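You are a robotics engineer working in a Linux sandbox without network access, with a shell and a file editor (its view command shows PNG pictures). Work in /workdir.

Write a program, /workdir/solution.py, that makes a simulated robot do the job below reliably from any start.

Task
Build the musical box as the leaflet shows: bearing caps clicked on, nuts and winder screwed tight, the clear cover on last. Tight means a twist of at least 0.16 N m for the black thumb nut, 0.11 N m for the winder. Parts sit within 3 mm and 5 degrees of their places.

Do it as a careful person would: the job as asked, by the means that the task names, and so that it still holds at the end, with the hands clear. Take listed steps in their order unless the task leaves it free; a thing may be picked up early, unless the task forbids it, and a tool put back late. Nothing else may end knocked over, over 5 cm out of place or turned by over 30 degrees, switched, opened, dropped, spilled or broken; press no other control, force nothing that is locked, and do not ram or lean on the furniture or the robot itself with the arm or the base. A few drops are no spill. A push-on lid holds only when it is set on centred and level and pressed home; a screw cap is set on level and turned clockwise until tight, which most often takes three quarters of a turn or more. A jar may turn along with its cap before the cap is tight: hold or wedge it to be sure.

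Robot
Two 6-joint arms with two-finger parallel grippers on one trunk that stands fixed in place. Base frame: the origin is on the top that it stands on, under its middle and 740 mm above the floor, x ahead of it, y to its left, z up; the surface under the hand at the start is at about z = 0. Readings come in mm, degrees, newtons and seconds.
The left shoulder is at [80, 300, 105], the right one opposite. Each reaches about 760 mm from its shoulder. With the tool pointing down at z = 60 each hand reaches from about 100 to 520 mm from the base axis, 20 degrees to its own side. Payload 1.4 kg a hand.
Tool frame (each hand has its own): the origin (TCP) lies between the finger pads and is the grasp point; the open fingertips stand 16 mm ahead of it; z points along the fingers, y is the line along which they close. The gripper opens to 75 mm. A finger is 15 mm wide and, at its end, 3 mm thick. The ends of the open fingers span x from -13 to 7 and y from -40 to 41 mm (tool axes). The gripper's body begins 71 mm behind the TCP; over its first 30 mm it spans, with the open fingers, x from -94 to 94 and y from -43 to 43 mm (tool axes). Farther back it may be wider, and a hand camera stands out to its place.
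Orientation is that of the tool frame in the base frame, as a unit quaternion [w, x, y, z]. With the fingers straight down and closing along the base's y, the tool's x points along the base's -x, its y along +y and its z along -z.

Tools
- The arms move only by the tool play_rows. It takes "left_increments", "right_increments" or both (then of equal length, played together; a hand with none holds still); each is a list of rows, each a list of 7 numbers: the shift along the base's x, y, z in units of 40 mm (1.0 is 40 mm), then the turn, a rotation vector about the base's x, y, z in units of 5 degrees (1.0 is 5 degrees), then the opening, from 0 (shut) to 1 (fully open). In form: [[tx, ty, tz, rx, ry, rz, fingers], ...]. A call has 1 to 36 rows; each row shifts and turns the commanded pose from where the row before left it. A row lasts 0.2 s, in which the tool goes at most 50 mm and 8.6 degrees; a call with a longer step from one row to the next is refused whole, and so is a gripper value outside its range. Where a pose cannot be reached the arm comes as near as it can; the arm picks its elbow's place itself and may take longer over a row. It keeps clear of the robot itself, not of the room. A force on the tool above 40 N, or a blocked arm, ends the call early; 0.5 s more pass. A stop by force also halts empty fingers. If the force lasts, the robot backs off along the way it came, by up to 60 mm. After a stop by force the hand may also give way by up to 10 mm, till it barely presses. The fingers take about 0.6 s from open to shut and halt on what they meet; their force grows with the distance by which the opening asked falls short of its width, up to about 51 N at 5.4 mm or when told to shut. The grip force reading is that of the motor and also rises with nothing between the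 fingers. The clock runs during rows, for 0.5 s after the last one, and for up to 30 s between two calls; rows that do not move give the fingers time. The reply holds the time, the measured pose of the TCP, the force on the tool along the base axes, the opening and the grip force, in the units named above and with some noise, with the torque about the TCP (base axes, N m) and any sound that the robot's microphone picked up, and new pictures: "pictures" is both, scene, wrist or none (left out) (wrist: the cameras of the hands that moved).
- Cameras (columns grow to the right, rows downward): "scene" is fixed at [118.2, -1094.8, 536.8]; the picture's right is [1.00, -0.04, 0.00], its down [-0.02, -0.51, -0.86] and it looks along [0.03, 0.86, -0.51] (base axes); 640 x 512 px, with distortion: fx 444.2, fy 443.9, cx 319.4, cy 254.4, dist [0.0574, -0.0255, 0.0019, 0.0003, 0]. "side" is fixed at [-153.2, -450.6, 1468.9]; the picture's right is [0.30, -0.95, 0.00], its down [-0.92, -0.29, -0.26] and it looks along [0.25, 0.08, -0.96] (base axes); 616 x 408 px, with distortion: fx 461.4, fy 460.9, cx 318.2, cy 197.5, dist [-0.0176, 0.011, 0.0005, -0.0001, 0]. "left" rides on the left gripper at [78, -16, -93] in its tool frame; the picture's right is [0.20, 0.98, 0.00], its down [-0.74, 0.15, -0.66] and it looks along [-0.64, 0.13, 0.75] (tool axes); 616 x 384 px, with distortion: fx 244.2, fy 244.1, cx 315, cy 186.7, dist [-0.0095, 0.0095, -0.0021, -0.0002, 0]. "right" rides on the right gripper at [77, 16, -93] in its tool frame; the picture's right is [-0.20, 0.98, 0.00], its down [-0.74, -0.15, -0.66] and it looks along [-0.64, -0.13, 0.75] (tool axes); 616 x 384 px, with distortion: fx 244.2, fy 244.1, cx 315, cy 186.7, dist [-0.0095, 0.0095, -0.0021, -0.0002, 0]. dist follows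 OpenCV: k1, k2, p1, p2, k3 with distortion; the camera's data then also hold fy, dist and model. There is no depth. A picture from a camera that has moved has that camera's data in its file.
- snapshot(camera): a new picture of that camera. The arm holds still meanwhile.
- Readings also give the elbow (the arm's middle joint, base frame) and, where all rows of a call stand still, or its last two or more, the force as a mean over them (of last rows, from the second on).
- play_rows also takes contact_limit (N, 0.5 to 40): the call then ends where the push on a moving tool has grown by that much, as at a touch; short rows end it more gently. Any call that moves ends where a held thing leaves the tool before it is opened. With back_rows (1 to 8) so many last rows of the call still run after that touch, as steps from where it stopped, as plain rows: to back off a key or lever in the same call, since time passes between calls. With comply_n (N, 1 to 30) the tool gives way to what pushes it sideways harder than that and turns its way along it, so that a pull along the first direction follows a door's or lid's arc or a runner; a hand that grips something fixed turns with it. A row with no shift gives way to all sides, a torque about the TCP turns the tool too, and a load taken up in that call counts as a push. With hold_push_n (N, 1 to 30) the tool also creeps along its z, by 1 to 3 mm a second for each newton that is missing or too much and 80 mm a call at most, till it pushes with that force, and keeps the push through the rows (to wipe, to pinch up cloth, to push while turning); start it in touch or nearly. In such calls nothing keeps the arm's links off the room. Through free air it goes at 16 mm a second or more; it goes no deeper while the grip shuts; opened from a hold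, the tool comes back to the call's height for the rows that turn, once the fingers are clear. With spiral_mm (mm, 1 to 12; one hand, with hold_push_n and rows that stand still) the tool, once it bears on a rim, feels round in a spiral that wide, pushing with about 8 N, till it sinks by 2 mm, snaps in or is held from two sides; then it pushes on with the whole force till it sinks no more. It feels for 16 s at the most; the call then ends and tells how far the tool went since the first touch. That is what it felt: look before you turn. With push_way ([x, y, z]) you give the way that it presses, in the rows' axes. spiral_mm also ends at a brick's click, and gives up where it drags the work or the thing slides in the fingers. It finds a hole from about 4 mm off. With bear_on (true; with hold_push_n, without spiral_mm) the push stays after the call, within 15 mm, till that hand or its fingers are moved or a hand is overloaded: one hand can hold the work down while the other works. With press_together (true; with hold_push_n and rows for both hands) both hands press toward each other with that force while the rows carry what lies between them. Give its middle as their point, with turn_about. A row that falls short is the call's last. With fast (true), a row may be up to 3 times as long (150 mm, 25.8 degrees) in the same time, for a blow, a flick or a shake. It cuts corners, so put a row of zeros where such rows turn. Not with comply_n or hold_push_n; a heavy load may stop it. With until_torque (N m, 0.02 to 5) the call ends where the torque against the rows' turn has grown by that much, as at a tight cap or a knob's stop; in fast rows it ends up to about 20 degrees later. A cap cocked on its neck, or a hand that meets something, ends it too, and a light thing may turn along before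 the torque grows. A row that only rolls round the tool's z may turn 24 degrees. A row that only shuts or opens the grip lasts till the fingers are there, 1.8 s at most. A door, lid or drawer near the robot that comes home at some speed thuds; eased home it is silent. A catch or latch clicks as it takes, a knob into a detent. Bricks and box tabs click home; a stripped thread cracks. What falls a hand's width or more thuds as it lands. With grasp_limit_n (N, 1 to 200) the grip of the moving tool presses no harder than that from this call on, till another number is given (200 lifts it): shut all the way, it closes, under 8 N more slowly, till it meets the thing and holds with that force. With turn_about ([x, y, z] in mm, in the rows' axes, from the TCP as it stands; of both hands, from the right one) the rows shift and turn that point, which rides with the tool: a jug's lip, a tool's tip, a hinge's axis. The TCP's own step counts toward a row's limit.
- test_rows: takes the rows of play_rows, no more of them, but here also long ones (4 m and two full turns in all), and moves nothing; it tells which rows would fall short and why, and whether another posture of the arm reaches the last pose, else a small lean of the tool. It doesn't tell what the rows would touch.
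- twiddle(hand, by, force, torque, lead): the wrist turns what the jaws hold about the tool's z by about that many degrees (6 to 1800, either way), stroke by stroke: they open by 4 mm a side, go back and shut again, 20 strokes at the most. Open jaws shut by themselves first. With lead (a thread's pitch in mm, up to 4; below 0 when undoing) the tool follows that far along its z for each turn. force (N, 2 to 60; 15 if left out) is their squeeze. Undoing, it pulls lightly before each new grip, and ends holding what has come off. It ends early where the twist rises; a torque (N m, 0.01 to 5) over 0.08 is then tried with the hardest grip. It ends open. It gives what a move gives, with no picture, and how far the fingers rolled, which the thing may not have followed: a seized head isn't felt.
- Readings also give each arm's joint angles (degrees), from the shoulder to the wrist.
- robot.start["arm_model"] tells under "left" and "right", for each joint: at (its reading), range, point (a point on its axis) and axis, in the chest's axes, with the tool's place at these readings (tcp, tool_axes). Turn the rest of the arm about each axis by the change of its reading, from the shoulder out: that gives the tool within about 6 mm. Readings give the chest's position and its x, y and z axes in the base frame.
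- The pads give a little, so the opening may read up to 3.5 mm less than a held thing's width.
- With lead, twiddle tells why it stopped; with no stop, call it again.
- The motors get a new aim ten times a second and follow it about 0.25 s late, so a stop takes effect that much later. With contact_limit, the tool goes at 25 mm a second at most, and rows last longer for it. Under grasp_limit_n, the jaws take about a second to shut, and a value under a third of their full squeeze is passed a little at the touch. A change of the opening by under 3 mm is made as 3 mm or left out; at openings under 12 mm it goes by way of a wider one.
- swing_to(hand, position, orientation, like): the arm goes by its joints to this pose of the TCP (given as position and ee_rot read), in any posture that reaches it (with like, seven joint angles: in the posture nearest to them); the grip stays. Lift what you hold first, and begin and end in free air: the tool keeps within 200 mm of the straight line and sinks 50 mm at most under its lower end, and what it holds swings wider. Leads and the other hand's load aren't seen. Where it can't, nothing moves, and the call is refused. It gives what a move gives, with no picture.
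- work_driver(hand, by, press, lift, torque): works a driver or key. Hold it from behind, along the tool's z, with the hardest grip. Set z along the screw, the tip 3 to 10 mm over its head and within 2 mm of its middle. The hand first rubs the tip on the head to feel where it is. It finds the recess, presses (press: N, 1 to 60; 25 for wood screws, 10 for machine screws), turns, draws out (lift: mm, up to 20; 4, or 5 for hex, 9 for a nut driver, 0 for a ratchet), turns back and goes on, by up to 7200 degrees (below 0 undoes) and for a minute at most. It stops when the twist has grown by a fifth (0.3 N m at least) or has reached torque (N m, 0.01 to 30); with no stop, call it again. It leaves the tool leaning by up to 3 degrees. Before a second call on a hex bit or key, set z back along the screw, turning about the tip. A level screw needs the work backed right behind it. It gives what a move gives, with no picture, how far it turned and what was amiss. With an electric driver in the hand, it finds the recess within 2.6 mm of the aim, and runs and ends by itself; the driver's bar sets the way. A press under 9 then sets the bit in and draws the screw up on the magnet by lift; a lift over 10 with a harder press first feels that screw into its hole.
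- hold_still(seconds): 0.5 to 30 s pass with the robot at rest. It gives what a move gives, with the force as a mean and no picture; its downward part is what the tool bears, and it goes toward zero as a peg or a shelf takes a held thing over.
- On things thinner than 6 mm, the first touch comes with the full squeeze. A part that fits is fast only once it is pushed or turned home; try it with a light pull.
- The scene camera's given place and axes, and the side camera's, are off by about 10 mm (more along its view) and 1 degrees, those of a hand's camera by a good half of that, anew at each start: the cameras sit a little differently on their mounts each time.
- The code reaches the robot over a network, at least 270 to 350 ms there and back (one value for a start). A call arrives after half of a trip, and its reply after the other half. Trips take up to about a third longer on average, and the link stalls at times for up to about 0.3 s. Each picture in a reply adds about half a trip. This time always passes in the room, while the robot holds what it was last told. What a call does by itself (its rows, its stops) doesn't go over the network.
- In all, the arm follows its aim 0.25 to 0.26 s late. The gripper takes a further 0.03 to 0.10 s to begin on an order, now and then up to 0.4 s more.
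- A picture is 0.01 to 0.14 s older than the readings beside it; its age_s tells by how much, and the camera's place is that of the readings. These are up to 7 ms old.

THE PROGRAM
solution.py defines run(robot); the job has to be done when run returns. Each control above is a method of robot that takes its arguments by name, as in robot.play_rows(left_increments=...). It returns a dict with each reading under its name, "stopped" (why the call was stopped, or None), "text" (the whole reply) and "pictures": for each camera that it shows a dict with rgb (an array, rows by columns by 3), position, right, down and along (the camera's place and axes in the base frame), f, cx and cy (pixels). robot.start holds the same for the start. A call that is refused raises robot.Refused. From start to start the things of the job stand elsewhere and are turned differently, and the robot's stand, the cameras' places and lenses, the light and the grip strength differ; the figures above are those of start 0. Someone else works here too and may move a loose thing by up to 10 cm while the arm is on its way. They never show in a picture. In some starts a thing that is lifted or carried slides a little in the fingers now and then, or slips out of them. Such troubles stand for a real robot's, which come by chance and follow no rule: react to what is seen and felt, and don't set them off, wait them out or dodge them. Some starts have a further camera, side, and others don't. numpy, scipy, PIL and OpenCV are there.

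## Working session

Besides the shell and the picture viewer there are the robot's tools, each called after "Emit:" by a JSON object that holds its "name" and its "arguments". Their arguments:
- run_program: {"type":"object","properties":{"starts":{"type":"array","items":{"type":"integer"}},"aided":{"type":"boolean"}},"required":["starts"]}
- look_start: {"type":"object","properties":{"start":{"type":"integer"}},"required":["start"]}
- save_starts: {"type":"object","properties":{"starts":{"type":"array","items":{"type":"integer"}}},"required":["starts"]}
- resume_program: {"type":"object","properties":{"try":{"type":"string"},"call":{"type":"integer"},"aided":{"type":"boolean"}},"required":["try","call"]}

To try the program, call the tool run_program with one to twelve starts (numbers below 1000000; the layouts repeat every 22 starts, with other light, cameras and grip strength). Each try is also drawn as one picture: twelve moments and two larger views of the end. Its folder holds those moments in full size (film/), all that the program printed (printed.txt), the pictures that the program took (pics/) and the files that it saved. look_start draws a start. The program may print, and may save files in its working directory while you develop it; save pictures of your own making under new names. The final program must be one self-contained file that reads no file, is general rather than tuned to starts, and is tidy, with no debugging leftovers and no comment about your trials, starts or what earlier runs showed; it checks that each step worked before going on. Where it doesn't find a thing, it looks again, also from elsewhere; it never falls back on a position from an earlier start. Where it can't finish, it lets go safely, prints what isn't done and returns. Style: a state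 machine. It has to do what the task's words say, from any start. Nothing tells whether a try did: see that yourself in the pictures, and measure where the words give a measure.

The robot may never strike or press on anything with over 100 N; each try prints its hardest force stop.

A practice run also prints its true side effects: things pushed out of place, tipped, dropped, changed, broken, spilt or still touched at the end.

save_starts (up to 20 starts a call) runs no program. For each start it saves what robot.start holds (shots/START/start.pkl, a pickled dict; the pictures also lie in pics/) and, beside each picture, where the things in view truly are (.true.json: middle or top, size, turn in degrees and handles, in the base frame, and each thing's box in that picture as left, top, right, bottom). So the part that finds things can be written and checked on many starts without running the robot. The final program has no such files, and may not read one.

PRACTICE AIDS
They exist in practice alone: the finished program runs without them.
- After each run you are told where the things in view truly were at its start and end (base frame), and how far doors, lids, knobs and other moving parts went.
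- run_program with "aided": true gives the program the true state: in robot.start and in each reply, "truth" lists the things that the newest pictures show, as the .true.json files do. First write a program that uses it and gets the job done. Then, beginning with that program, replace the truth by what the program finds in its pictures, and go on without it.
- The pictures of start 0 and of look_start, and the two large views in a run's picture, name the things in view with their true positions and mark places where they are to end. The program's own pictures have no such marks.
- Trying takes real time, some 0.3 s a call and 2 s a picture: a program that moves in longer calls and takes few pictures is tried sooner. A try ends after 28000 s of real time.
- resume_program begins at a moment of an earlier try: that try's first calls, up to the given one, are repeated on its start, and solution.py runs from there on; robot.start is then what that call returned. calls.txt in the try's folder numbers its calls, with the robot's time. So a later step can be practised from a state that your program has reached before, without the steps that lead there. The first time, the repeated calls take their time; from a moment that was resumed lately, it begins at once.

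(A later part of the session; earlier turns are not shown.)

```bash
cd /workdir && cat src/h_find.py src/i_skills.py devhook.py t18.py
```

```text
# ---------------------------------------------------------------- finding things

SIGHT = 430.0


class Stencil:
    """Points inside a thing as it lies, by their colours, and points just beside it: a quick test of many places."""

    def __init__(self, shape, colours, rest, yaws, step):
        self.rest, self.yaws, self.step, self.radius = rest, yaws, step, shape.radius
        self.thin, count = "wire" in colours, 48 if shape.radius > 100 else 22
        random, corners = np.random.default_rng(0), apply(rest, shape.corners)
        self.top = corners[:, 2].max()
        heights = np.linspace(0, self.top, 12)[:, None]
        inside = {colour: [] for colour in colours}
        for k, solid in enumerate(shape.solids):
            if shape.colours[k] in inside:
                points = random.uniform(solid.min(0), np.minimum(solid.max(0), (999, 999, 100)), (4000, 3))
                points = points[shape.distances(points)[:, k] < 0][:math.ceil(6 * np.prod(np.sort(np.ptp(solid, axis=0))[1:]) / step ** 2)]
                above = shape.distances((points[:, None] + heights[1:] * rest[2, :3]).reshape(-1, 3))[:, :len(shape.solids)] < 0
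                inside[shape.colours[k]].extend(points[~np.delete(above, k, 1).reshape(len(points), -1).any(1)])
        self.inside = {channel_of(colour): apply(rest, random.permutation(points)[:count]) for colour, points in inside.items()}
        self.middle = np.vstack(list(self.inside.values()))[:, 2].mean()
        points = random.uniform(corners.min(0) - 3 * step, corners.max(0) + 3 * step, (900, 3)) * (1, 1, 0)
        gaps = shape.distance(apply(inv(rest), points[:, None] + heights * Z).reshape(-1, 3)).reshape(900, 12).min(1) / step - self.thin
        self.beside = points[(gaps > 0.7) & (gaps < 2)][:count]

    def best(self, picture, camera, clear, region):
        """The likeliest poses in a picture, with their scores.

        clear marks the pixels that show nothing known; region tells which places come into question."""
        view, eye = inv(camera), camera[:3, 3]
        along = np.arange(-SIGHT, SIGHT, self.step)
        places = np.stack(np.meshgrid(along + eye[0], along + eye[1], [0.0]), -1).reshape(-1, 3)
        places = places[(np.linalg.norm(places - eye, axis=1) < SIGHT + self.radius / 2) & region(places)]
        middles = apply(view, places + self.middle * Z)
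        places, uv = (v[middles[:, 2] > 30] for v in (places, picture.pixels(middles)))
        level, wide = (int(np.clip(math.log2(size / 2), 0, 6)) for size in (self.step * (1 + 2 * self.thin), self.radius))
        tint = np.max([picture.read(uv, channel, wide) for channel in self.inside], 0)
        places = places[picture.inside(uv, -self.radius) & (tint > 0.03 - 0.02 * self.thin)]

        def share(points, channels, unseen, gain=1):
            uv = picture.pixels(apply(view, points))
            at = np.clip(np.rint(uv).astype(int), 0, (picture.width - 1, picture.height - 1))
            shown = picture.inside(uv, 0) & clear[at[..., 1], at[..., 0]]
            value = np.minimum(1, gain * np.max([picture.read(uv, channel, level) for channel in channels], 0))
            return np.where(shown, value, 0.3 * unseen).sum(1) / np.where(shown, 1, 0.3).sum(1)

        score, yaws, gain = np.zeros(len(places)), np.zeros(len(places)), 4 if self.thin else 1
        for yaw in self.yaws:
            R = about(2, yaw)
            own = np.prod([share(places[:, None] + points @ R.T, [channel], 0, gain) for channel, points in self.inside.items()], 0)
            own **= 1 / len(self.inside)
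            index = np.nonzero(own > np.maximum(score, 0.1))[0]
            beside = places[index, None] + self.beside @ R.T
            beside[..., 2] = self.top * ((places[index] - eye) @ R @ self.beside.T > 0)
            own = own[index] * (1 - share(beside, self.inside, 0.5, gain)) * (0.4 + 0.6 * share(beside, [channel_of("table")], 0.5))
            better = own > score[index]
            score[index[better]], yaws[index[better]] = own[better], yaw
        found = []
        while len(found) < 4 and score.max(initial=0) > 0.05:
            i = np.argmax(score)
            found.append((float(score[i]), flat(*places[i], yaws[i]) @ self.rest))
            score[np.linalg.norm(places - places[i], axis=1) < min(self.radius, 60)] = 0
        return found


class Looks:
    """How to find one kind of thing.

    alike are turns at which it looks much the same from afar, heights tells how unsure its height is, least is the merit it needs."""

    def __init__(self, shape, colours, rests, yaws, step, alike=(), heights=0.0, least=0.25):
        self.shape, self.step, self.alike, self.least = shape, step, (0, *alike), least
        self.spread = variance(60, 60, *((heights, 1.5, 1.5) if heights else (0.3, 0.3, 0.3)), 7)
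        self.stencils = [Stencil(shape, colours, rest, yaws, step) for rest in rests]


UPRIGHT = [np.eye(4)]
LOOKS = {"base": Looks(BASE, ["walnut", "brass"], UPRIGHT, range(0, 180, 10), 12, [180]),
         "leaflet": Looks(LEAFLET, ["steel"], UPRIGHT, range(-60, 61, 10), 16, least=0.15),
         "cover": Looks(COVER, ["wire"], UPRIGHT, range(0, 180, 6), 8, least=0.17),
         "comb": Looks(COMB, ["steel"], [shift(z=10)], range(0, 180, 15), 8, [180], 7),
         "bar": Looks(BAR, ["copper"], [shift(z=10)], range(0, 180, 10), 6, [], 7),
         "cylinder": Looks(CYLINDER, ["brass"], [shift(z=17.5)], range(0, 180, 10), 7, [180], 2.5),
         "barrel": Looks(BARREL, ["blue"], UPRIGHT, [0], 4),
         "comb rest": Looks(COMB_REST, ["pine"], UPRIGHT, range(0, 90, 10), 7, [90], least=0.17),
         "cylinder rest": Looks(CYLINDER_REST, ["pine"], UPRIGHT, range(0, 180, 10), 7, least=0.2),
         "brake": Looks(BRAKE, ["red", "brass"], UPRIGHT, range(0, 180, 15), 3, least=0.2),
         "wheel": Looks(WHEEL, ["white"], UPRIGHT, [0], 3),
         "nut": Looks(NUT, ["black"], UPRIGHT, [0], 3),
         "winder": Looks(WINDER, ["steel"], [WINDER_LYING], range(0, 360, 24), 3, [120, 240]),
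         "cap": Looks(CAP, ["steel"], [CAP_LYING], range(0, 360, 20), 2.5)}


def lying_at(camera, seen, shape, like):
    """The pose that lies as the pose like does, in the line of sight and the turn of a shape seen by a camera."""
    T, eye = camera @ seen, camera[:3, 3]
    R = about(2, spin_of(T[:3, :3] @ like[:3, :3].T)[2]) @ like[:3, :3]
    anchor = shape.centre * (shape.radius < 100)
    ray = apply(T, anchor) - eye
    return pose(R, eye + ray * (apply(like, anchor)[2] - eye[2]) / ray[2] - R @ anchor)


class Finder:
    """Looks for things in pictures and enters them in the belief."""

    def __init__(self, belief):
        self.belief = belief

    def merit(self, picture, body, fit, on_table=True):
        """How well a fit explains the picture, 0 to 1."""
        if fit.share < 0.15 or fit.support < 0.15:
            return 0.0
        inside, ends, table = likeness(picture, body.shape, fit.T, self.belief.blockers(picture, body))
        fit.parts = (fit.support, inside, ends, fit.share)
        doubt = math.exp(-max(0.0, fit.surprise - 3) / 3) * (min(1.0, table / 0.12) if on_table else 1)
        return fit.support * inside * ends * min(1.0, 0.5 + fit.share) * doubt

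    def rate(self, body, picture, T):
        """Settles a guess on a picture. Returns its merit and the pose."""
        looks, best = LOOKS[body.name], (0.0, T)
        for pinned in (0.6 * looks.step, 0.3 * looks.step):
            self.belief.put(body, T, looks.spread)
            fit = self.belief.measure(picture, body, pinned)
            T, merit = lying_at(self.belief.camera(picture), fit.T, body.shape, T), self.merit(picture, body, fit)
            best = (merit, T) if merit > best[0] else best
            if not 0.04 < merit < 0.4:
                break
        body.T = None
        self.last = fit
        return best

    def enter(self, body, T, first, pictures, merit):
        """Enters a body that was found in one picture, unless something else is there, and measures it in the others."""
        belief = self.belief
        if merit < LOOKS[body.name].least or any(
                other.T is not None and other.holder is None and separation(body.shape, T, other.shape, belief.where(other)) < -5
                for other in belief.bodies):
            return
        belief.put(body, T, LOOKS[body.name].spread)
        for picture in sorted(pictures, key=lambda picture: np.abs(picture.joints - first.joints).max()):
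            if body.name != "leaflet" and np.linalg.norm(belief.camera(picture)[:3, 3] - body.T[:3, 3]) < SIGHT + body.shape.radius:
                fit = belief.measure(picture, body, 1.0 if picture is first else None)
                if self.merit(picture, body, fit) > 0.6 * merit:
                    belief.learn(fit)

    def try_at(self, body, T, pictures):
        """Looks for a body at one pose."""
        views = sorted(((inv(self.belief.camera(picture)) @ T, picture) for picture in pictures), key=lambda view: np.linalg.norm(view[0][:3, 3]))
        rated = [(*self.rate(body, picture, T), picture) for seen, picture in views[:4] if Outline(picture, body.shape, seen, ()).share > 0.4]
        if rated:
            merit, T, picture = max(rated, key=lambda entry: entry[0])
            self.enter(body, T, picture, pictures, merit)

    def find(self, bodies, pictures, region):
        """Looks for those of the bodies whose places aren't known. The best fit takes a place first."""
        missing, rated = [body for body in bodies if body.T is None], []
        clear = [self.belief.unexplained(picture) for picture in pictures] if missing else []
        for body in {body.name: body for body in missing}.values():
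            looks, count = LOOKS[body.name], sum(other.name == body.name for other in missing)
            guesses = [(score, picture, T) for picture, mask in zip(pictures, clear) for stencil in looks.stencils
                       for score, T in stencil.best(picture, self.belief.camera(picture), mask, region)]
            sure = 0
            for score, picture, guess in sorted(guesses, key=lambda guess: -guess[0])[:6 + 4 * count]:
                middle = shift(*apply(guess, body.shape.centre))
                rated += [(*self.rate(body, picture, middle @ turn(2, angle) @ inv(middle) @ guess), body.name, picture, self.last, score) for angle in looks.alike]
                sure += max(entry[0] for entry in rated[-len(looks.alike):]) > 0.45
                if sure >= 4 * count - 2:
                    break
        log_rated(self, rated, pictures)
        for merit, T, name, picture, *_ in sorted(rated, key=lambda entry: -entry[0]):
            body = next((body for body in missing if body.name == name and body.T is None), None)
            if body is not None:
                self.enter(body, T, picture, pictures, merit)


class Table:
    """Where the table top has been seen bare."""

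    CELL, CORNER, CELLS = 8.0, np.array([-100.0, -760.0]), (90, 150)

    def __init__(self, belief):
        self.belief, self.bare = belief, np.zeros(self.CELLS, np.uint8)
        self.points = np.c_[np.indices(self.CELLS).reshape(2, -1).T * self.CELL + self.CORNER, np.zeros(self.bare.size)]

    def note(self, picture):
        points = apply(inv(self.belief.camera(picture)), self.points)
        uv = picture.pixels(points)
        shown = np.nonzero((points[:, 2] > 30) & (np.linalg.norm(points, axis=1) < SIGHT) & picture.inside(uv))[0]
        self.bare.flat[shown[picture.read(uv[shown], channel_of("table")) > 0.6]] = 1

    def at(self, grid, points):
        index = np.clip(np.rint((points[..., :2] - self.CORNER) / self.CELL).astype(int), 0, np.subtract(self.CELLS, 1))
        return grid[index[..., 0], index[..., 1]]

    def holds(self, points):
        """Which of the points lie over the table."""
        broad, top = cv2.morphologyEx(self.bare, cv2.MORPH_OPEN, np.ones((5, 5), np.uint8)), np.zeros_like(self.bare)
        if broad.any():
            cv2.fillConvexPoly(top, cv2.convexHull(cv2.findNonZero(broad)), 1)
        return self.at(cv2.dilate(top, np.ones((3, 3), np.uint8)), points) > 0

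    def room(self, obstacles):
        """For each cell, how far it is from all but bare table."""
        free = cv2.morphologyEx(self.bare, cv2.MORPH_CLOSE, np.ones((2, 2), np.uint8), borderValue=0)
        for shape, T in obstacles:
            free.flat[np.min([shape.distance(apply(inv(T), self.points + z * Z)) for z in (2, 8, 16)], 0) < self.CELL / 2] = 0
        return cv2.distanceTransform(np.pad(free, 1), cv2.DIST_L2, 5)[1:-1, 1:-1] * self.CELL


# ---------------------------------------------------------------- handling

ON_TABLE = variance(4, 4, 0.2, 0.3, 0.3, 5)
IN_HAND = variance(1.0, 0.3, 0.5, 1.0, 1.5, 1.0)
SLIDING = variance(0.6, 0.05, 0.6, 0.2, 1.5, 0.2)
TOUCH = 5.0


class Hands:
    """What the two arms can do with the parts."""

    def __init__(self, robot):
        self.robot, self.belief = robot, Belief()
        self.arms = [Arm(name, robot, self.belief) for name in ("right", "left")]
        self.room = Room(self.belief, self.arms)

    def park(self, arm):
        if np.abs(arm.joints - PARKED).max() > 5:
            arm.follow(self.room.way(arm, PARKED), rest=0)

    def travel(self, arm, T, **options):
        self.park(self.arms[self.arms[0] is arm])
        goal = self.belief.reading_for(arm, T)
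        if leeway(goal) < 1:
            raise Setback("the arm does not reach there")
        if arm.follow(self.room.way(arm, goal), **options):
            raise Setback("the arm was stopped on its way")

    def sight(self, picture, body, slack=None):
        """Measures a body in a picture. Tells if it was seen."""
        fit = self.belief.measure(picture, body, slack)
        seen = fit.share > 0.2 and fit.support > 0.4
        log("sight", body.name, seen, "sup %.2f con %.2f share %.2f surp %.1f" % (fit.support, fit.contrast, fit.share, getattr(fit, "surprise", 0)), fit.move)
        show(picture, body, fit)
        if seen:
            self.belief.learn(fit)
        return seen

    def take(self, body, leg):
        arm, grip, belief = leg.arm, leg.grip, self.belief
        hold = leg.twin @ grip.tool
        arm.opening = min(FULL_GAP, grip.span + 2 * FINGER_ROOM)
        self.travel(arm, raised(body.T @ hold, HOVER), look=True)
        self.sight(arm.picture(), body)
        floor = lowest(body.T @ hold, FINGER_END)[2]
        above = min(20, apply(body.T, body.shape.corners)[:, 2].max() + 5 - floor)
        arm.glide(raised(body.T @ hold, above), look=True)
        self.sight(arm.picture(), body)
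        self.align(arm, lambda: raised(body.T @ hold, above - 1), 1.2)
        if floor < 11 and arm.glide(raised(body.T @ hold, -floor - 7), 4, contact_limit=TOUCH, look=True):
            tip = lowest(arm.tool, fingertips(arm.gap))
            log("table touch at", tip)
            if tip[2] > 7:
                raise Setback("the fingers met something on their way down")
            belief.feel(arm, tip, 0)
            self.sight(arm.picture(), body)
        arm.glide(body.T @ hold, 5, contact_limit=TOUCH)
        off = twist_of(inv(arm.tool) @ body.T @ hold)
        log("take off", off)
        arm.grip(0)
        log("gap", arm.gap, "width", grip.width)
        belief.put(body, twist(off * (1, 0, 1, 0, 1, 0)) @ inv(grip.tool), IN_HAND, arm)
        arm.load = body
        arm.glide(raised(arm.tool, HOVER), 15, look=True)
        self.sight(arm.picture(), body)

    def align(self, arm, target, tolerance):
        for _ in range(3):
            if np.linalg.norm((arm.tool - target())[:2, 3]) < tolerance:
                return
            arm.glide(target())

    def let_go(self, arm, room=3.0):
        body = arm.load
        T = self.belief.where(body)
        arm.grip(arm.gap + 2 + 2 * room, rest=2)
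        arm.load = None
        self.belief.put(body, T, ON_TABLE)
        return body

    def set_down(self, body, leg):
        arm = leg.arm
        self.travel(arm, raised(leg.release @ inv(body.T), 20), look=True)
        self.sight(arm.picture(), body)
        arm.glide(raised(leg.release @ inv(body.T), 5), 10)
        arm.glide(raised(leg.release @ inv(body.T), -3), 2, contact_limit=4)
        log("set down at", twist_of(inv(leg.release) @ self.belief.where(body)))
        self.let_go(arm, 5)
        self.belief.put(body, leg.rest, ON_TABLE)
        arm.glide(raised(arm.tool, HOVER), 15, look=True)
        self.sight(arm.picture(), body)


# ---- development hooks
import os, pickle, time, sys, json, glob
np.set_printoptions(precision=2, suppress=True, linewidth=200)
DEV = dict(calls=0, shown=0)
def log(*a):
    with open('log.txt', 'a') as f: print(*a, file=f)
def show(picture, body, fit, tag=''):
    B = picture.arm.belief
    uv = picture.pixels(apply(fit.T, body.shape.corners)); c = (uv.max(0) + uv.min(0)) / 2; r = float(np.clip((uv.max(0) - uv.min(0)).max() * .75, 45, 260)); sc = 200 / r
    A = np.array([[sc, 0, 200 - sc * c[0]], [0, sc, 200 - sc * c[1]]])
    im = cv2.warpAffine(picture.rgb[:, :, ::-1], A, (400, 400), flags=cv2.INTER_CUBIC); im = ((im / 255.) ** .8 * 255).astype(np.uint8)
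    for u, v in Outline(picture, body.shape, fit.T, B.blockers(picture, body)).uv @ A[:, :2].T + A[:, 2]: cv2.circle(im, (int(u + .5), int(v + .5)), 0, (255, 0, 255), -1)
    DEV['shown'] += 1; name = '%03d_%02d_%s' % (DEV['calls'], DEV['shown'] % 100, body.name)
    cv2.putText(im, name + ' %.2f' % fit.support + tag, (4, 14), 0, .5, (0, 255, 255), 1); os.makedirs('fit', exist_ok=True); cv2.imwrite('fit/' + name + '.jpg', im, [1, 92])
class Recorder:
    def __init__(s, robot): s.r = robot; s.start = robot.start; s.Refused = robot.Refused
    def __getstate__(s): return {}
    def __getattr__(s, name):
        if name.startswith('__'): raise AttributeError(name)
        def call(**k):
            r = getattr(s.r, name)(**k); DEV['calls'] += 1
            os.makedirs('rec', exist_ok=True); pickle.dump((name, k, r), open('rec/%04d.pkl' % DEV['calls'], 'wb'))
            h = k.get('hand') or ('left' if 'left_increments' in k else 'right'); rows = k.get(h + '_increments')
            o = {a: b for a, b in k.items() if 'increments' not in a}
            if h + '_position' in r:
                tot = np.sum(rows, 0)[:6] * [40, 40, 40, 5, 5, 5] if rows else ''
                extra = [l for l in r['text'].split('\n') if not l.startswith(('t:', 'left_', 'right_', 'chest', 'left joints', 'right joints', 'truth'))]
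                log('#%d t%.0f %s %s n%d' % (DEV['calls'], r['t'], h[0], name if name != 'play_rows' else '', len(rows or ())), np.round(tot, 1) if rows else '', o or '', '-> p', r[h + '_position'], 'F', r[h + '_ft_force'], 'M', r[h + '_torque'], 'gap', r[h + '_finger_gap'], r[h + '_grasp_force'], ('STOP ' + str(r['stopped'])[:70]) if r['stopped'] else '', ' | '.join(l for l in extra if not l.startswith('stopped in row'))[:400])
            DEV['last'] = r
            return r
        return call
def truth(name):
    return [(t['centre'], t['yaw'], t['tilt'], t['foot_top_z']) for t in DEV['last'].get('truth', []) if name in t['name']]
exec(open('hz.py').read())
SH={'base':BASE,'leaflet':LEAFLET,'comb rest':COMB_REST,'cylinder rest':CYLINDER_REST,**{k:v.shape for k,v in KINDS.items()}}
V=int(os.environ.get('V',0))
def log_rated(F,rated,pictures):
    if not V: return
    for k in {r[2] for r in rated}:
        o=[]
        if os.environ.get('K') and k not in os.environ['K'].split(','): continue
        for m,T,n,p,f,sc in sorted([r for r in rated if r[2]==k],key=lambda r:-r[0])[:V]:
            n2,U=min(tp,key=lambda u:np.linalg.norm(T[:2,3]-u[1][:2,3]));d=np.linalg.norm(T[:2,3]-U[:2,3])
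            o.append('%.2f[%s|%.2f]/%d:'%(m,' '.join('%d'%(100*x) for x in getattr(f,'parts',())),sc,pictures.index(p))+('%.0f,%.0f'%(d,wrap(bearing(T[:,0])-bearing(U[:,0]))) if n2==k and d<150 else n2 if d<50 else '?(%.0f,%.0f)'%tuple(T[:2,3])))
        print('   ',k,' '.join(o))
for s in map(int,sys.argv[1:]):
    start,rs=start_of(s);B=Belief();A=FakeArm(B,'right',start);A.load=None;B.see_fingers(A.pic(start));F=Finder(B);TB=Table(B)
    t=time.time();P=[A.pic(r) for r in rs];tp=true_parts(s)+[('base',true_base(s)),('leaflet',true_base(s)@shift(248,-200))]
    tp+=[('comb rest',dict(tp)['comb']@shift(20,0,-14))]
    G=[['base'],['leaflet'],['cover','comb','bar','cylinder','barrel'],['comb rest'],['cylinder rest'],['brake','wheel','nut','nut','winder','cap','cap']]
    G=[[B.add(k,SH[k]) for k in g] for g in G];B.base=G[0][0];print('start',s);tt=[]
    for g in G:
        t=time.time();get=lambda k:[b for b in B.bodies if b.name==k][0].T;n=g[0].name
        hint=None
        if n=='comb rest' and get('comb') is not None: hint=flat(*apply(get('comb'),(20,0,0))[:2],0,bearing(get('comb')[:,0]))
        if n=='cylinder rest' and get('cylinder') is not None and get('cylinder')[2,3]>17: hint=flat(*get('cylinder')[:2,3],0,bearing(get('cylinder')[:,0]))
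        if hint is not None: F.try_at(g[0],hint,P)
        if n=='leaflet': [TB.note(p) for p in P]
        F.find(g,P,(lambda x:x[:,0]>-60) if n=='base' else (lambda x:x[:,0]>B.base.T[0,3]+200) if n=='leaflet' else lambda x:TB.holds(x)&(x[:,1]<B.base.T[1,3]+130)&(x[:,0]<get('leaflet')[0,3]));tt.append('%.0f'%(time.time()-t))
    o=[]
    for b in B.bodies:
        if b.T is None: o.append(b.name+':MISSING');continue
        T=true_base(s)@inv(B.base.T)@b.T if B.base.T is not None else b.T
        c=[U for n,U in tp if n==b.name]
        if not c: o.append(b.name+':(%.0f,%.0f,%.0f)'%(*T[:2,3],bearing(T[:,0])));continue
        U=min(c,key=lambda U:np.linalg.norm(T[:2,3]-U[:2,3]));a=wrap(bearing(T[:,0])-bearing(U[:,0]))
        if b.name in('nut','wheel','barrel'):a=0
        if b.name in('bar','brake','cover','comb rest'):a=wrap(2*a)/2
        if b.name=='leaflet':T[1,3]=U[1,3]
        d=np.linalg.norm(T[:2,3]-U[:2,3]);o.append(b.name+':%.0f,%.0f,%.0f'%(d,T[2,3]-U[2,3],a)+('!!!' if d>10 or abs(a)>10 else ''))
    print('  ',tt,' '.join(o),flush=True)
    pickle.dump((B,A,[(p.r) for p in P]),open(f'v/surv{s}.pkl','wb')) if 0 else 0
    cv2.imwrite(f'v/tab{s}.png',cv2.resize(np.uint8(TB.bare*100+TB.holds(TB.points).reshape(TB.CELLS)*50+np.minimum(TB.room([(b.shape,b.T) for b in B.bodies if b.T is not None]),50)*2)[::-1,::-1],None,fx=3,fy=3,interpolation=0))
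```

```bash
cd /workdir && cat mock.py tplan.py hz.py exp5.py; ls runs | tail -20; nproc; free -m
```

```text
# kinematic mock: catches plain errors
import sys,os,pickle,numpy as np
s=int(sys.argv[1]);os.makedirs(f'/tmp/mock_start{s}',exist_ok=True);os.chdir(f'/tmp/mock_start{s}');os.system('rm -rf log.txt fit rec')
sys.path.insert(0,'/workdir');from devsol import *
class Mock:
    Refused=RuntimeError
    def __init__(m):
        m.start=pickle.load(open(f'/workdir/shots/{s}/start.pkl','rb'));m.r=dict(m.start);m.T={}
        for h in('left','right'):
            w,x,y,z=m.r[h+'_ee_rot'];m.T[h]=pose(Rotation.from_quat([x,y,z,w]).as_matrix(),m.r[h+'_position'])
    def play_rows(m,**k):
        r=m.r=dict(m.r);r['stopped']=None;r['pictures']={};r['text']=''
        for h in('left','right'):
            for row in k.get(h+'_increments',()):
                assert np.linalg.norm(row[:3])<=1.25 and np.linalg.norm(row[3:6])*5<=8.6 and 0<=row[6]<=1,row
                m.T[h]=pose(spin(np.array(row[3:6])*5)@m.T[h][:3,:3],m.T[h][:3,3]+np.array(row[:3])*40);r['t']+=.2;r[h+'_finger_gap']=row[6]*75
                r[h+'_position']=m.T[h][:3,3].round(1).tolist();r[h+'_ee_rot']=np.roll(Rotation.from_matrix(m.T[h][:3,:3]).as_quat(),1)
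                if k.get('pictures'): r['pictures'][h]={**m.start['pictures'][h],'rgb':np.zeros((384,616,3),np.uint8)}
        r['t']+=.9;return r
    def snapshot(m,**k): return m.r
    def twiddle(m,**k): return m.play_rows()
t=time.time();run(Mock());print(s,'calls',DEV['calls'],'t',DEV['last']['t'],'cpu',time.time()-t)
exec(open('hz.py').read())
class Rb: pass
def world(s,rng=None):
    rb=Rb();rb.start=rd(f'shots/{s}/start.pkl');B=Belief();arms=[Arm(h,rb,B) for h in('right','left')]
    for a in arms: a.joints=PARKED
    TB=Table(B);room=Room(B,arms,TB);B.base=B.add('base',BASE);B.put(B.base,true_base(s),np.zeros((6,6)));Z6=np.zeros((6,6))
    B.put(B.add('leaflet',LEAFLET_WALL),B.base.T@shift(248,-200),Z6);room.fixtures.append((NEIGHBOURS,B.base.T.copy()))
    tp=true_parts(s)
    for k,T in tp: B.put(B.add(k,KINDS[k].shape),T,Z6)
    d=dict(tp);B.put(B.add('comb rest',COMB_REST),d['comb']@shift(20,0,-14),Z6)
    if d['cylinder'][2,3]>19.5: B.put(B.add('cylinder rest',CYLINDER_REST),flat(*d['cylinder'][:2,3],0,bearing(d['cylinder'][:,0])),Z6)
    p=TB.points;TB.bare.flat[(p[:,0]>-30)&(p[:,0]<500)&(p[:,1]>B.base.T[1,3]-490)&(p[:,1]<150)]=1
    for sh,T in room.obstacles(): TB.bare.flat[sh.distance(apply(inv(T),p+4*Z))<8]=0
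    return B,arms,room
if __name__=='__main__':
  for s in map(int,sys.argv[1:]):
    B,arms,room=world(s);out=[];t0=time.time()
    for st in STEPS:
        b=[b for b in B.bodies if b.name==st.name and b.seat is None][0];t=time.time();o=b.name[:3]+':';kind=KINDS[b.name]
        try:
            if b.name=='winder':
                l=pick_to_pass(room,b);W,l2=meeting(room,l.arm,b,l.twin@l.grip.tool);o+=l.arm.name[0].upper()+(str(FALLEN_WINDER.grips.index(l.grip)) if l.grip in FALLEN_WINDER.grips else '*')+'>%d>'%kind.grips.index(l2.grip)
                if os.environ.get('V'): print(W[:3,3],W[:3,2],joints_for(W@l.twin@l.grip.tool,l.arm.side),joints_for(W@l2.twin@l2.grip.tool,l2.arm.side))
                b.T,b.holder=inv(l2.twin@l2.grip.tool),l2.arm;l2.arm.grasp=l2.grip
            r=Route(room,b,st);o+=''.join(l.arm.name[0].upper()+(str(kind.grips.index(l.grip)) if l.grip in kind.grips else '*') for l in r.legs)
            if st.thread:
                b.holder=None;a,g,lo,hi=room.stroke(b,B.base.T@raised(st.seat,st.drop));o+='/%s%d,%d'%(a.name[0].upper(),kind.grips.index(g),hi-lo)
        except Setback as e: o+='FAIL(%s)'%e
        out.append(o+('(%.0fs)'%(time.time()-t) if time.time()-t>3 else ''));b.seat=st.seat;b.holder=None
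    print(s,int(B.base.T[1,3]),' '.join(out),flush=True)
exec(open('dv.py').read())
from truth import things
NAMES={'pinned cylinder':'cylinder','steel comb':'comb','copper clamp bar':'bar','spring barrel':'barrel','governor wheel':'wheel','air brake':'brake','clear cover':'cover','bearing cap':'cap','black thumb nut':'nut','winder':'winder'}
BY={0:-160,5:-160,7:-160,8:-160,19:-160,2:40,11:40,20:40,10:90,21:90,14:-60}
SURV=[0,1,2,3,4,5,9,10,13,14,20,21]
def true_pose(t):
    k=NAMES[t['name']];x,y,z=t['centre'];yaw=t['yaw'];f=t['foot_top_z'][0]
    if k=='cap': return flat(x,y,0,yaw+90)@CAP_LYING
    if k=='winder': return flat(x,y,0,yaw)@WINDER_LYING
    if k=="cylinder": return flat(x,y,z,yaw+180)@turn(1,-1.7 if z<16 else 0)
    if k in('comb','bar','cover'): return flat(x,y,f,yaw+90)
    return flat(x,y,0,yaw)
def true_base(s): s%=22;return flat(225 if s in(13,21) else 275,BY.get(s,140),0,0)
def true_parts(s):
    out=[]
    for t in things(s):
        if t['name'] in NAMES:
            k=NAMES[t['name']];T=true_pose(t)
            if not any(a==k and np.linalg.norm(b[:3,3]-T[:3,3])<14 for a,b in out): out.append((k,T))
    return out
def start_of(s):
    d=f'runs/008_start{s}/'
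    return rd(f'shots/{s}/start.pkl'),[rd(f) for f in sorted(glob.glob(d+'right_survey*.pkl'))]
sys.path.insert(0,'/workdir')
NAMES={'pinned cylinder':'cylinder','steel comb':'comb','copper clamp bar':'bar','spring barrel':'barrel','governor wheel':'wheel','air brake':'brake','clear cover':'cover','bearing cap':'cap','black thumb nut':'nut','winder':'winder'}
BY={0:-160,5:-160,7:-160,8:-160,19:-160,2:40,11:40,20:40,10:90,21:90,14:-60}
def things(s):
    th=[]
    for ss in (s%22, s%22+22):
        for f in glob.glob(f'/workdir/shots/{ss}/pics/*.true.json'): th+=json.load(open(f))['things']
    return th
def true_pose(t):
    k=NAMES[t['name']];x,y,z=t['centre'];yaw=t['yaw'];f=t['foot_top_z'][0]
    if k=='cap': return flat(x,y,0,yaw+90)@CAP_LYING
    if k=='winder': return flat(x,y,0,yaw)@WINDER_LYING
    if k=="cylinder": return flat(x,y,z,yaw+180)@turn(1,-1.7 if z<16 else 0)
    if k in('comb','bar','cover'): return flat(x,y,f,yaw+90)
    return flat(x,y,0,yaw)
SEATS={'cylinder':[(flat(22.2,-3.07,57.9,90),0)],'cap':[(shift(*p,51.9),3) for p in POSTS],'comb':[(shift(-21.5,-5.07,52.3),16)],'bar':[(shift(-36.25,-5.07,58.3),1.5)],'nut':[(shift(*p,62.3),0) for p in STUDS],
 'barrel':[(shift(*ARBOR,33.9),0)],'winder':[(shift(*ARBOR,55),6)],'brake':[(flat(*BRAKE_PIN,35.9,90),0)],'wheel':[(shift(*WHEEL_PIN,33.9),0)],'cover':[(shift(z=21.6),0)]}
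ENTRY={'cylinder':10,'cap':12.1,'comb':20.7,'bar':14.7,'nut':10.7,'barrel':31.2,'winder':10.1,'brake':27.5,'wheel':21.3,'cover':65}
def setup(H,s,th):
    B=H.belief;s=s%22
    B.base=B.add('base',BASE);B.put(B.base,flat(225 if s in(13,21) else 275,BY.get(s,140),0,0),variance(3,3,.3,.1,.1,1))
    H.room.fixtures.append((Shape([('',prism([(245,0),(440,0),(400,268)],-410,10))],step=10),B.base.T.copy()))
    for t in th:
        if t['name'] in NAMES:
            k=NAMES[t['name']];T=true_pose(t)
            if any(b.name==k and np.linalg.norm(b.T[:3,3]-T[:3,3])<14 for b in B.bodies): continue
            B.put(B.add(k,KINDS[k].shape),T,variance(3,3,.4,.4,.6,3))
def spots_for(H,b):
    obs=H.room.obstacles(b);g=np.array([(x,y,5) for x in range(100,460,20) for y in range(-480,200,20)],float)
    d=np.min([sh.distance(apply(inv(T),g)) for sh,T in obs],0)-b.shape.radius;spots=[]
    for _ in range(14):
        i=np.argmax(np.minimum(d,60)-0.03*np.linalg.norm(g[:,:2]-(200,-80),axis=1))
        if d[i]<15: break
        spots.append(g[i,:2]);d[np.linalg.norm(g-g[i],axis=1)<70]=-1
    return spots
def look_base(H,arm):
    B=H.belief;n=0
    for dx,dy,yaw,pitch in((-20,-70,30,8),(-30,0,0,12),(-20,50,75,15),(-20,-40,-30,5)):
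        T=B.base.T@pose(facing(yaw*arm.side,pitch),(dx,dy*arm.side,135))
        if leeway(B.reading_for(arm,T))>4:
            H.travel(arm,T,look=True);H.sight(arm.picture(),B.base)
def fetch(H,b,i=0):
    B=H.belief;seat,drop=SEATS[b.name][i];kind=KINDS[b.name]
    for _ in range(4):
        leg=Route(H.room,b,kind,[B.base.T@seat@t for t in ([turn(2,a) for a in range(0,180,5)] if b.name=='winder' else ROUND[:1])],drop,spots_for(H,b)).legs[0];arm=leg.arm
        log('== take',b.name,arm.name,kind.grips.index(leg.grip),leg.last);H.take(b,leg);log('truth',truth(b.name),'believed',apply(B.where(b),b.shape.centre))
        leg=Route(H.room,b,kind,[B.base.T@seat@t for t in ([turn(2,a) for a in range(0,180,5)] if b.name=='winder' else ROUND[:1])],drop,spots_for(H,b),arm,Grip(inv(b.T),leg.grip.width,0,leg.grip.fitting)).legs[0]
        if leg.last: return arm,inv(B.base.T)@leg.rest
        H.set_down(b,leg);log('truth',truth(b.name),'believed',apply(B.where(b),b.shape.centre))
def hover(H,arm,b,seat):
    B=H.belief;e=ENTRY[b.name];at=lambda h:raised(B.base.T@seat@inv(b.T),h)
    H.travel(arm,at(e+15),look=True);p=arm.picture();H.sight(p,b);H.sight(p,B.base)
    arm.glide(at(e+5),look=True);p=arm.picture();H.sight(p,b);H.sight(p,B.base)
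    H.align(arm,lambda:at(e+3),.5);log('truth',truth(b.name),'believed',apply(B.where(b),b.shape.centre));off(H,b,seat)
    return at
def off(H,b,seat):
    B=H.belief;T=B.where(b);S=B.base.T@seat;log('  offset',b.name,T[:3,3]-S[:3,3],spin_of(T[:3,:3]@S[:3,:3].T));return T[2,3]-S[2,3]
def check(H,arm,b,seat,h=30):
    B=H.belief;arm.glide(raised(arm.tool,h),15,look=True);p=arm.picture();H.sight(p,B.base);log('truth',truth(b.name))
    B.put(b,B.base.T@seat,variance(1,1,5,3,3,3));H.sight(p,b);off(H,b,seat);b.seat=seat
def drop_in(H,b,i=0,depth=-2):
    arm,seat=fetch(H,b,i);at=hover(H,arm,b,seat);e=ENTRY[b.name]
    arm.glide(at(max(depth,e-4)),2,contact_limit=6);h=off(H,b,seat)
    if h>max(depth,e-4)+2.5 and b.name in('barrel','brake','wheel','bar'):
        arm.play(rest=2,hold_push_n=6,spiral_mm=3,push_way=[0,0,-1]);h=off(H,b,seat)
    if depth<e-4:
        arm.glide(raised(arm.tool,depth-h),4,contact_limit=6);off(H,b,seat)
    arm.play(look=True);log('truth',truth(b.name))
    return arm,seat
def mark(H,name): log('MARK',name,DEV['calls']);pickle.dump((H,DEV['calls']),open(f'mark_{name}.pkl','wb'))
def tw(H,arm,b,seat,**k):
    arm.note(H.robot.twiddle(hand=arm.name,**k));arm.opening=arm.gap;off(H,b,seat);arm.play(look=True);log('truth',truth(b.name));log('tool',twist_of(inv(H.belief.base.T@seat)@arm.tool@inv(pose(DOWN))))
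def stroke(H,arm,b,seat,angle,**k):
    B=H.belief;C=B.base.T@seat;T0=arm.tool;n=math.ceil(abs(angle)/7.5);q0=B.reading_for(arm,T0)
    R0=arm.reading_at(q0);ax=shift(*B.where(b)[:3,3]) if arm.load else shift(*C[:3,3])
    rs=[arm.reading_at(B.reading_for(arm,ax@turn(2,angle*(i+1)/n)@inv(ax)@T0)) for i in range(n)]
    return arm.play(rs,**k)
def touch_test(H,R):
    B=H.belief;R.opening=30
    for pitch in(0,25,-25,44):
        G=B.base.T@flat(22,-3,PLATE_TOP,80 if pitch>=0 else 100)@pinch(0,pitch,0)
        try:
            H.travel(R,raised(G,25),look=True);H.sight(R.picture(),B.base);R.glide(raised(G,-8),4,contact_limit=5,look=True)
            log('PLATE TOUCH',pitch,lowest(inv(B.base.T)@R.tool,fingertips(R.gap))[2]-PLATE_TOP);H.sight(R.picture(),B.base);log('PLATE TOUCH',pitch,lowest(inv(B.base.T)@R.tool,fingertips(R.gap))[2]-PLATE_TOP);R.glide(raised(R.tool,40))
        except Setback as e: log(e)
def resume(robot,path):
    H,n=pickle.load(open(path,'rb'));H.robot=Recorder(robot);DEV['calls']=n
    for a in H.arms: a.robot=H.robot;a.note(robot.start)
    return H
def run(robot):
    H=resume(robot,'/workdir/runs/011_start19/mark_nutin.pkl');B=H.belief;arm=H.arms[0];b=arm.load
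    C=B.base.T@shift(*STUDS[0],0);hold=inv(b.T);z=B.where(b)[2,3];yaw0=bearing(B.where(b)[:,0])
    at=lambda yaw,z:flat(*C[:2,3],z,yaw)@hold
    hi=lo=yaw=yaw0
    while leeway(B.reading_for(arm,at(hi+2,z)))>8: hi+=2
    while leeway(B.reading_for(arm,at(lo-2,z)))>8: lo-=2
    log('range',lo,hi)
    def go(y0,y1,z0,z1,step,**k):
        n=math.ceil(abs(y1-y0)/step);return arm.play([arm.reading_at(B.reading_for(arm,at(y0+(y1-y0)*(i+1)/n,z0+(z1-z0)*(i+1)/n))) for i in range(n)],**k)
    for it in range(16):
        stop=go(yaw,lo,z,z-(yaw-lo)/360*.85,7.5,until_torque=.08,look=it%3==0);now=yaw-(yaw-bearing((arm.tool@b.T)[:,0])+20)%360+20;z-=(yaw-now)/360*.85;yaw=now;log('yaw',yaw,'z',z,(arm.tool@b.T)[:3,3]-C[:3,3],truth('nut')[:1])
        if stop: break
        arm.grip(34);go(yaw,hi,z,z,22,fast=True);yaw=hi;log('back',(arm.tool@b.T)[:3,3]-C[:3,3]);arm.grip(0)
    arm.grip(34);go(yaw,hi-30,z,z,22,fast=True);yaw=hi-30;arm.grip(0);arm.play(look=True);log(truth('nut')[:1])
    for i in range(30):
        R0=arm.reading;arm.play([R0@turn(2,2.0)],rest=3,look=i%3==2);log('step',i,bearing((arm.tool@b.T)[:,0]),arm.reply['right_torque'][2],truth('nut')[:1])
        if abs(arm.reply['right_torque'][2])>1.5: break
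008_start9
009_start0
009_start19
009_start5
009_start7
009_start8
010_start0
010_start19
010_start5
010_start7
010_start8
011_start0
011_start19
011_start5
011_start7
011_start8
012_start0
012_start5
013_start19
014_start19
2
               total        used        free      shared  buff/cache   available
Mem:            3984         297        3776          13          69        3687
Swap:              0           0           0
```

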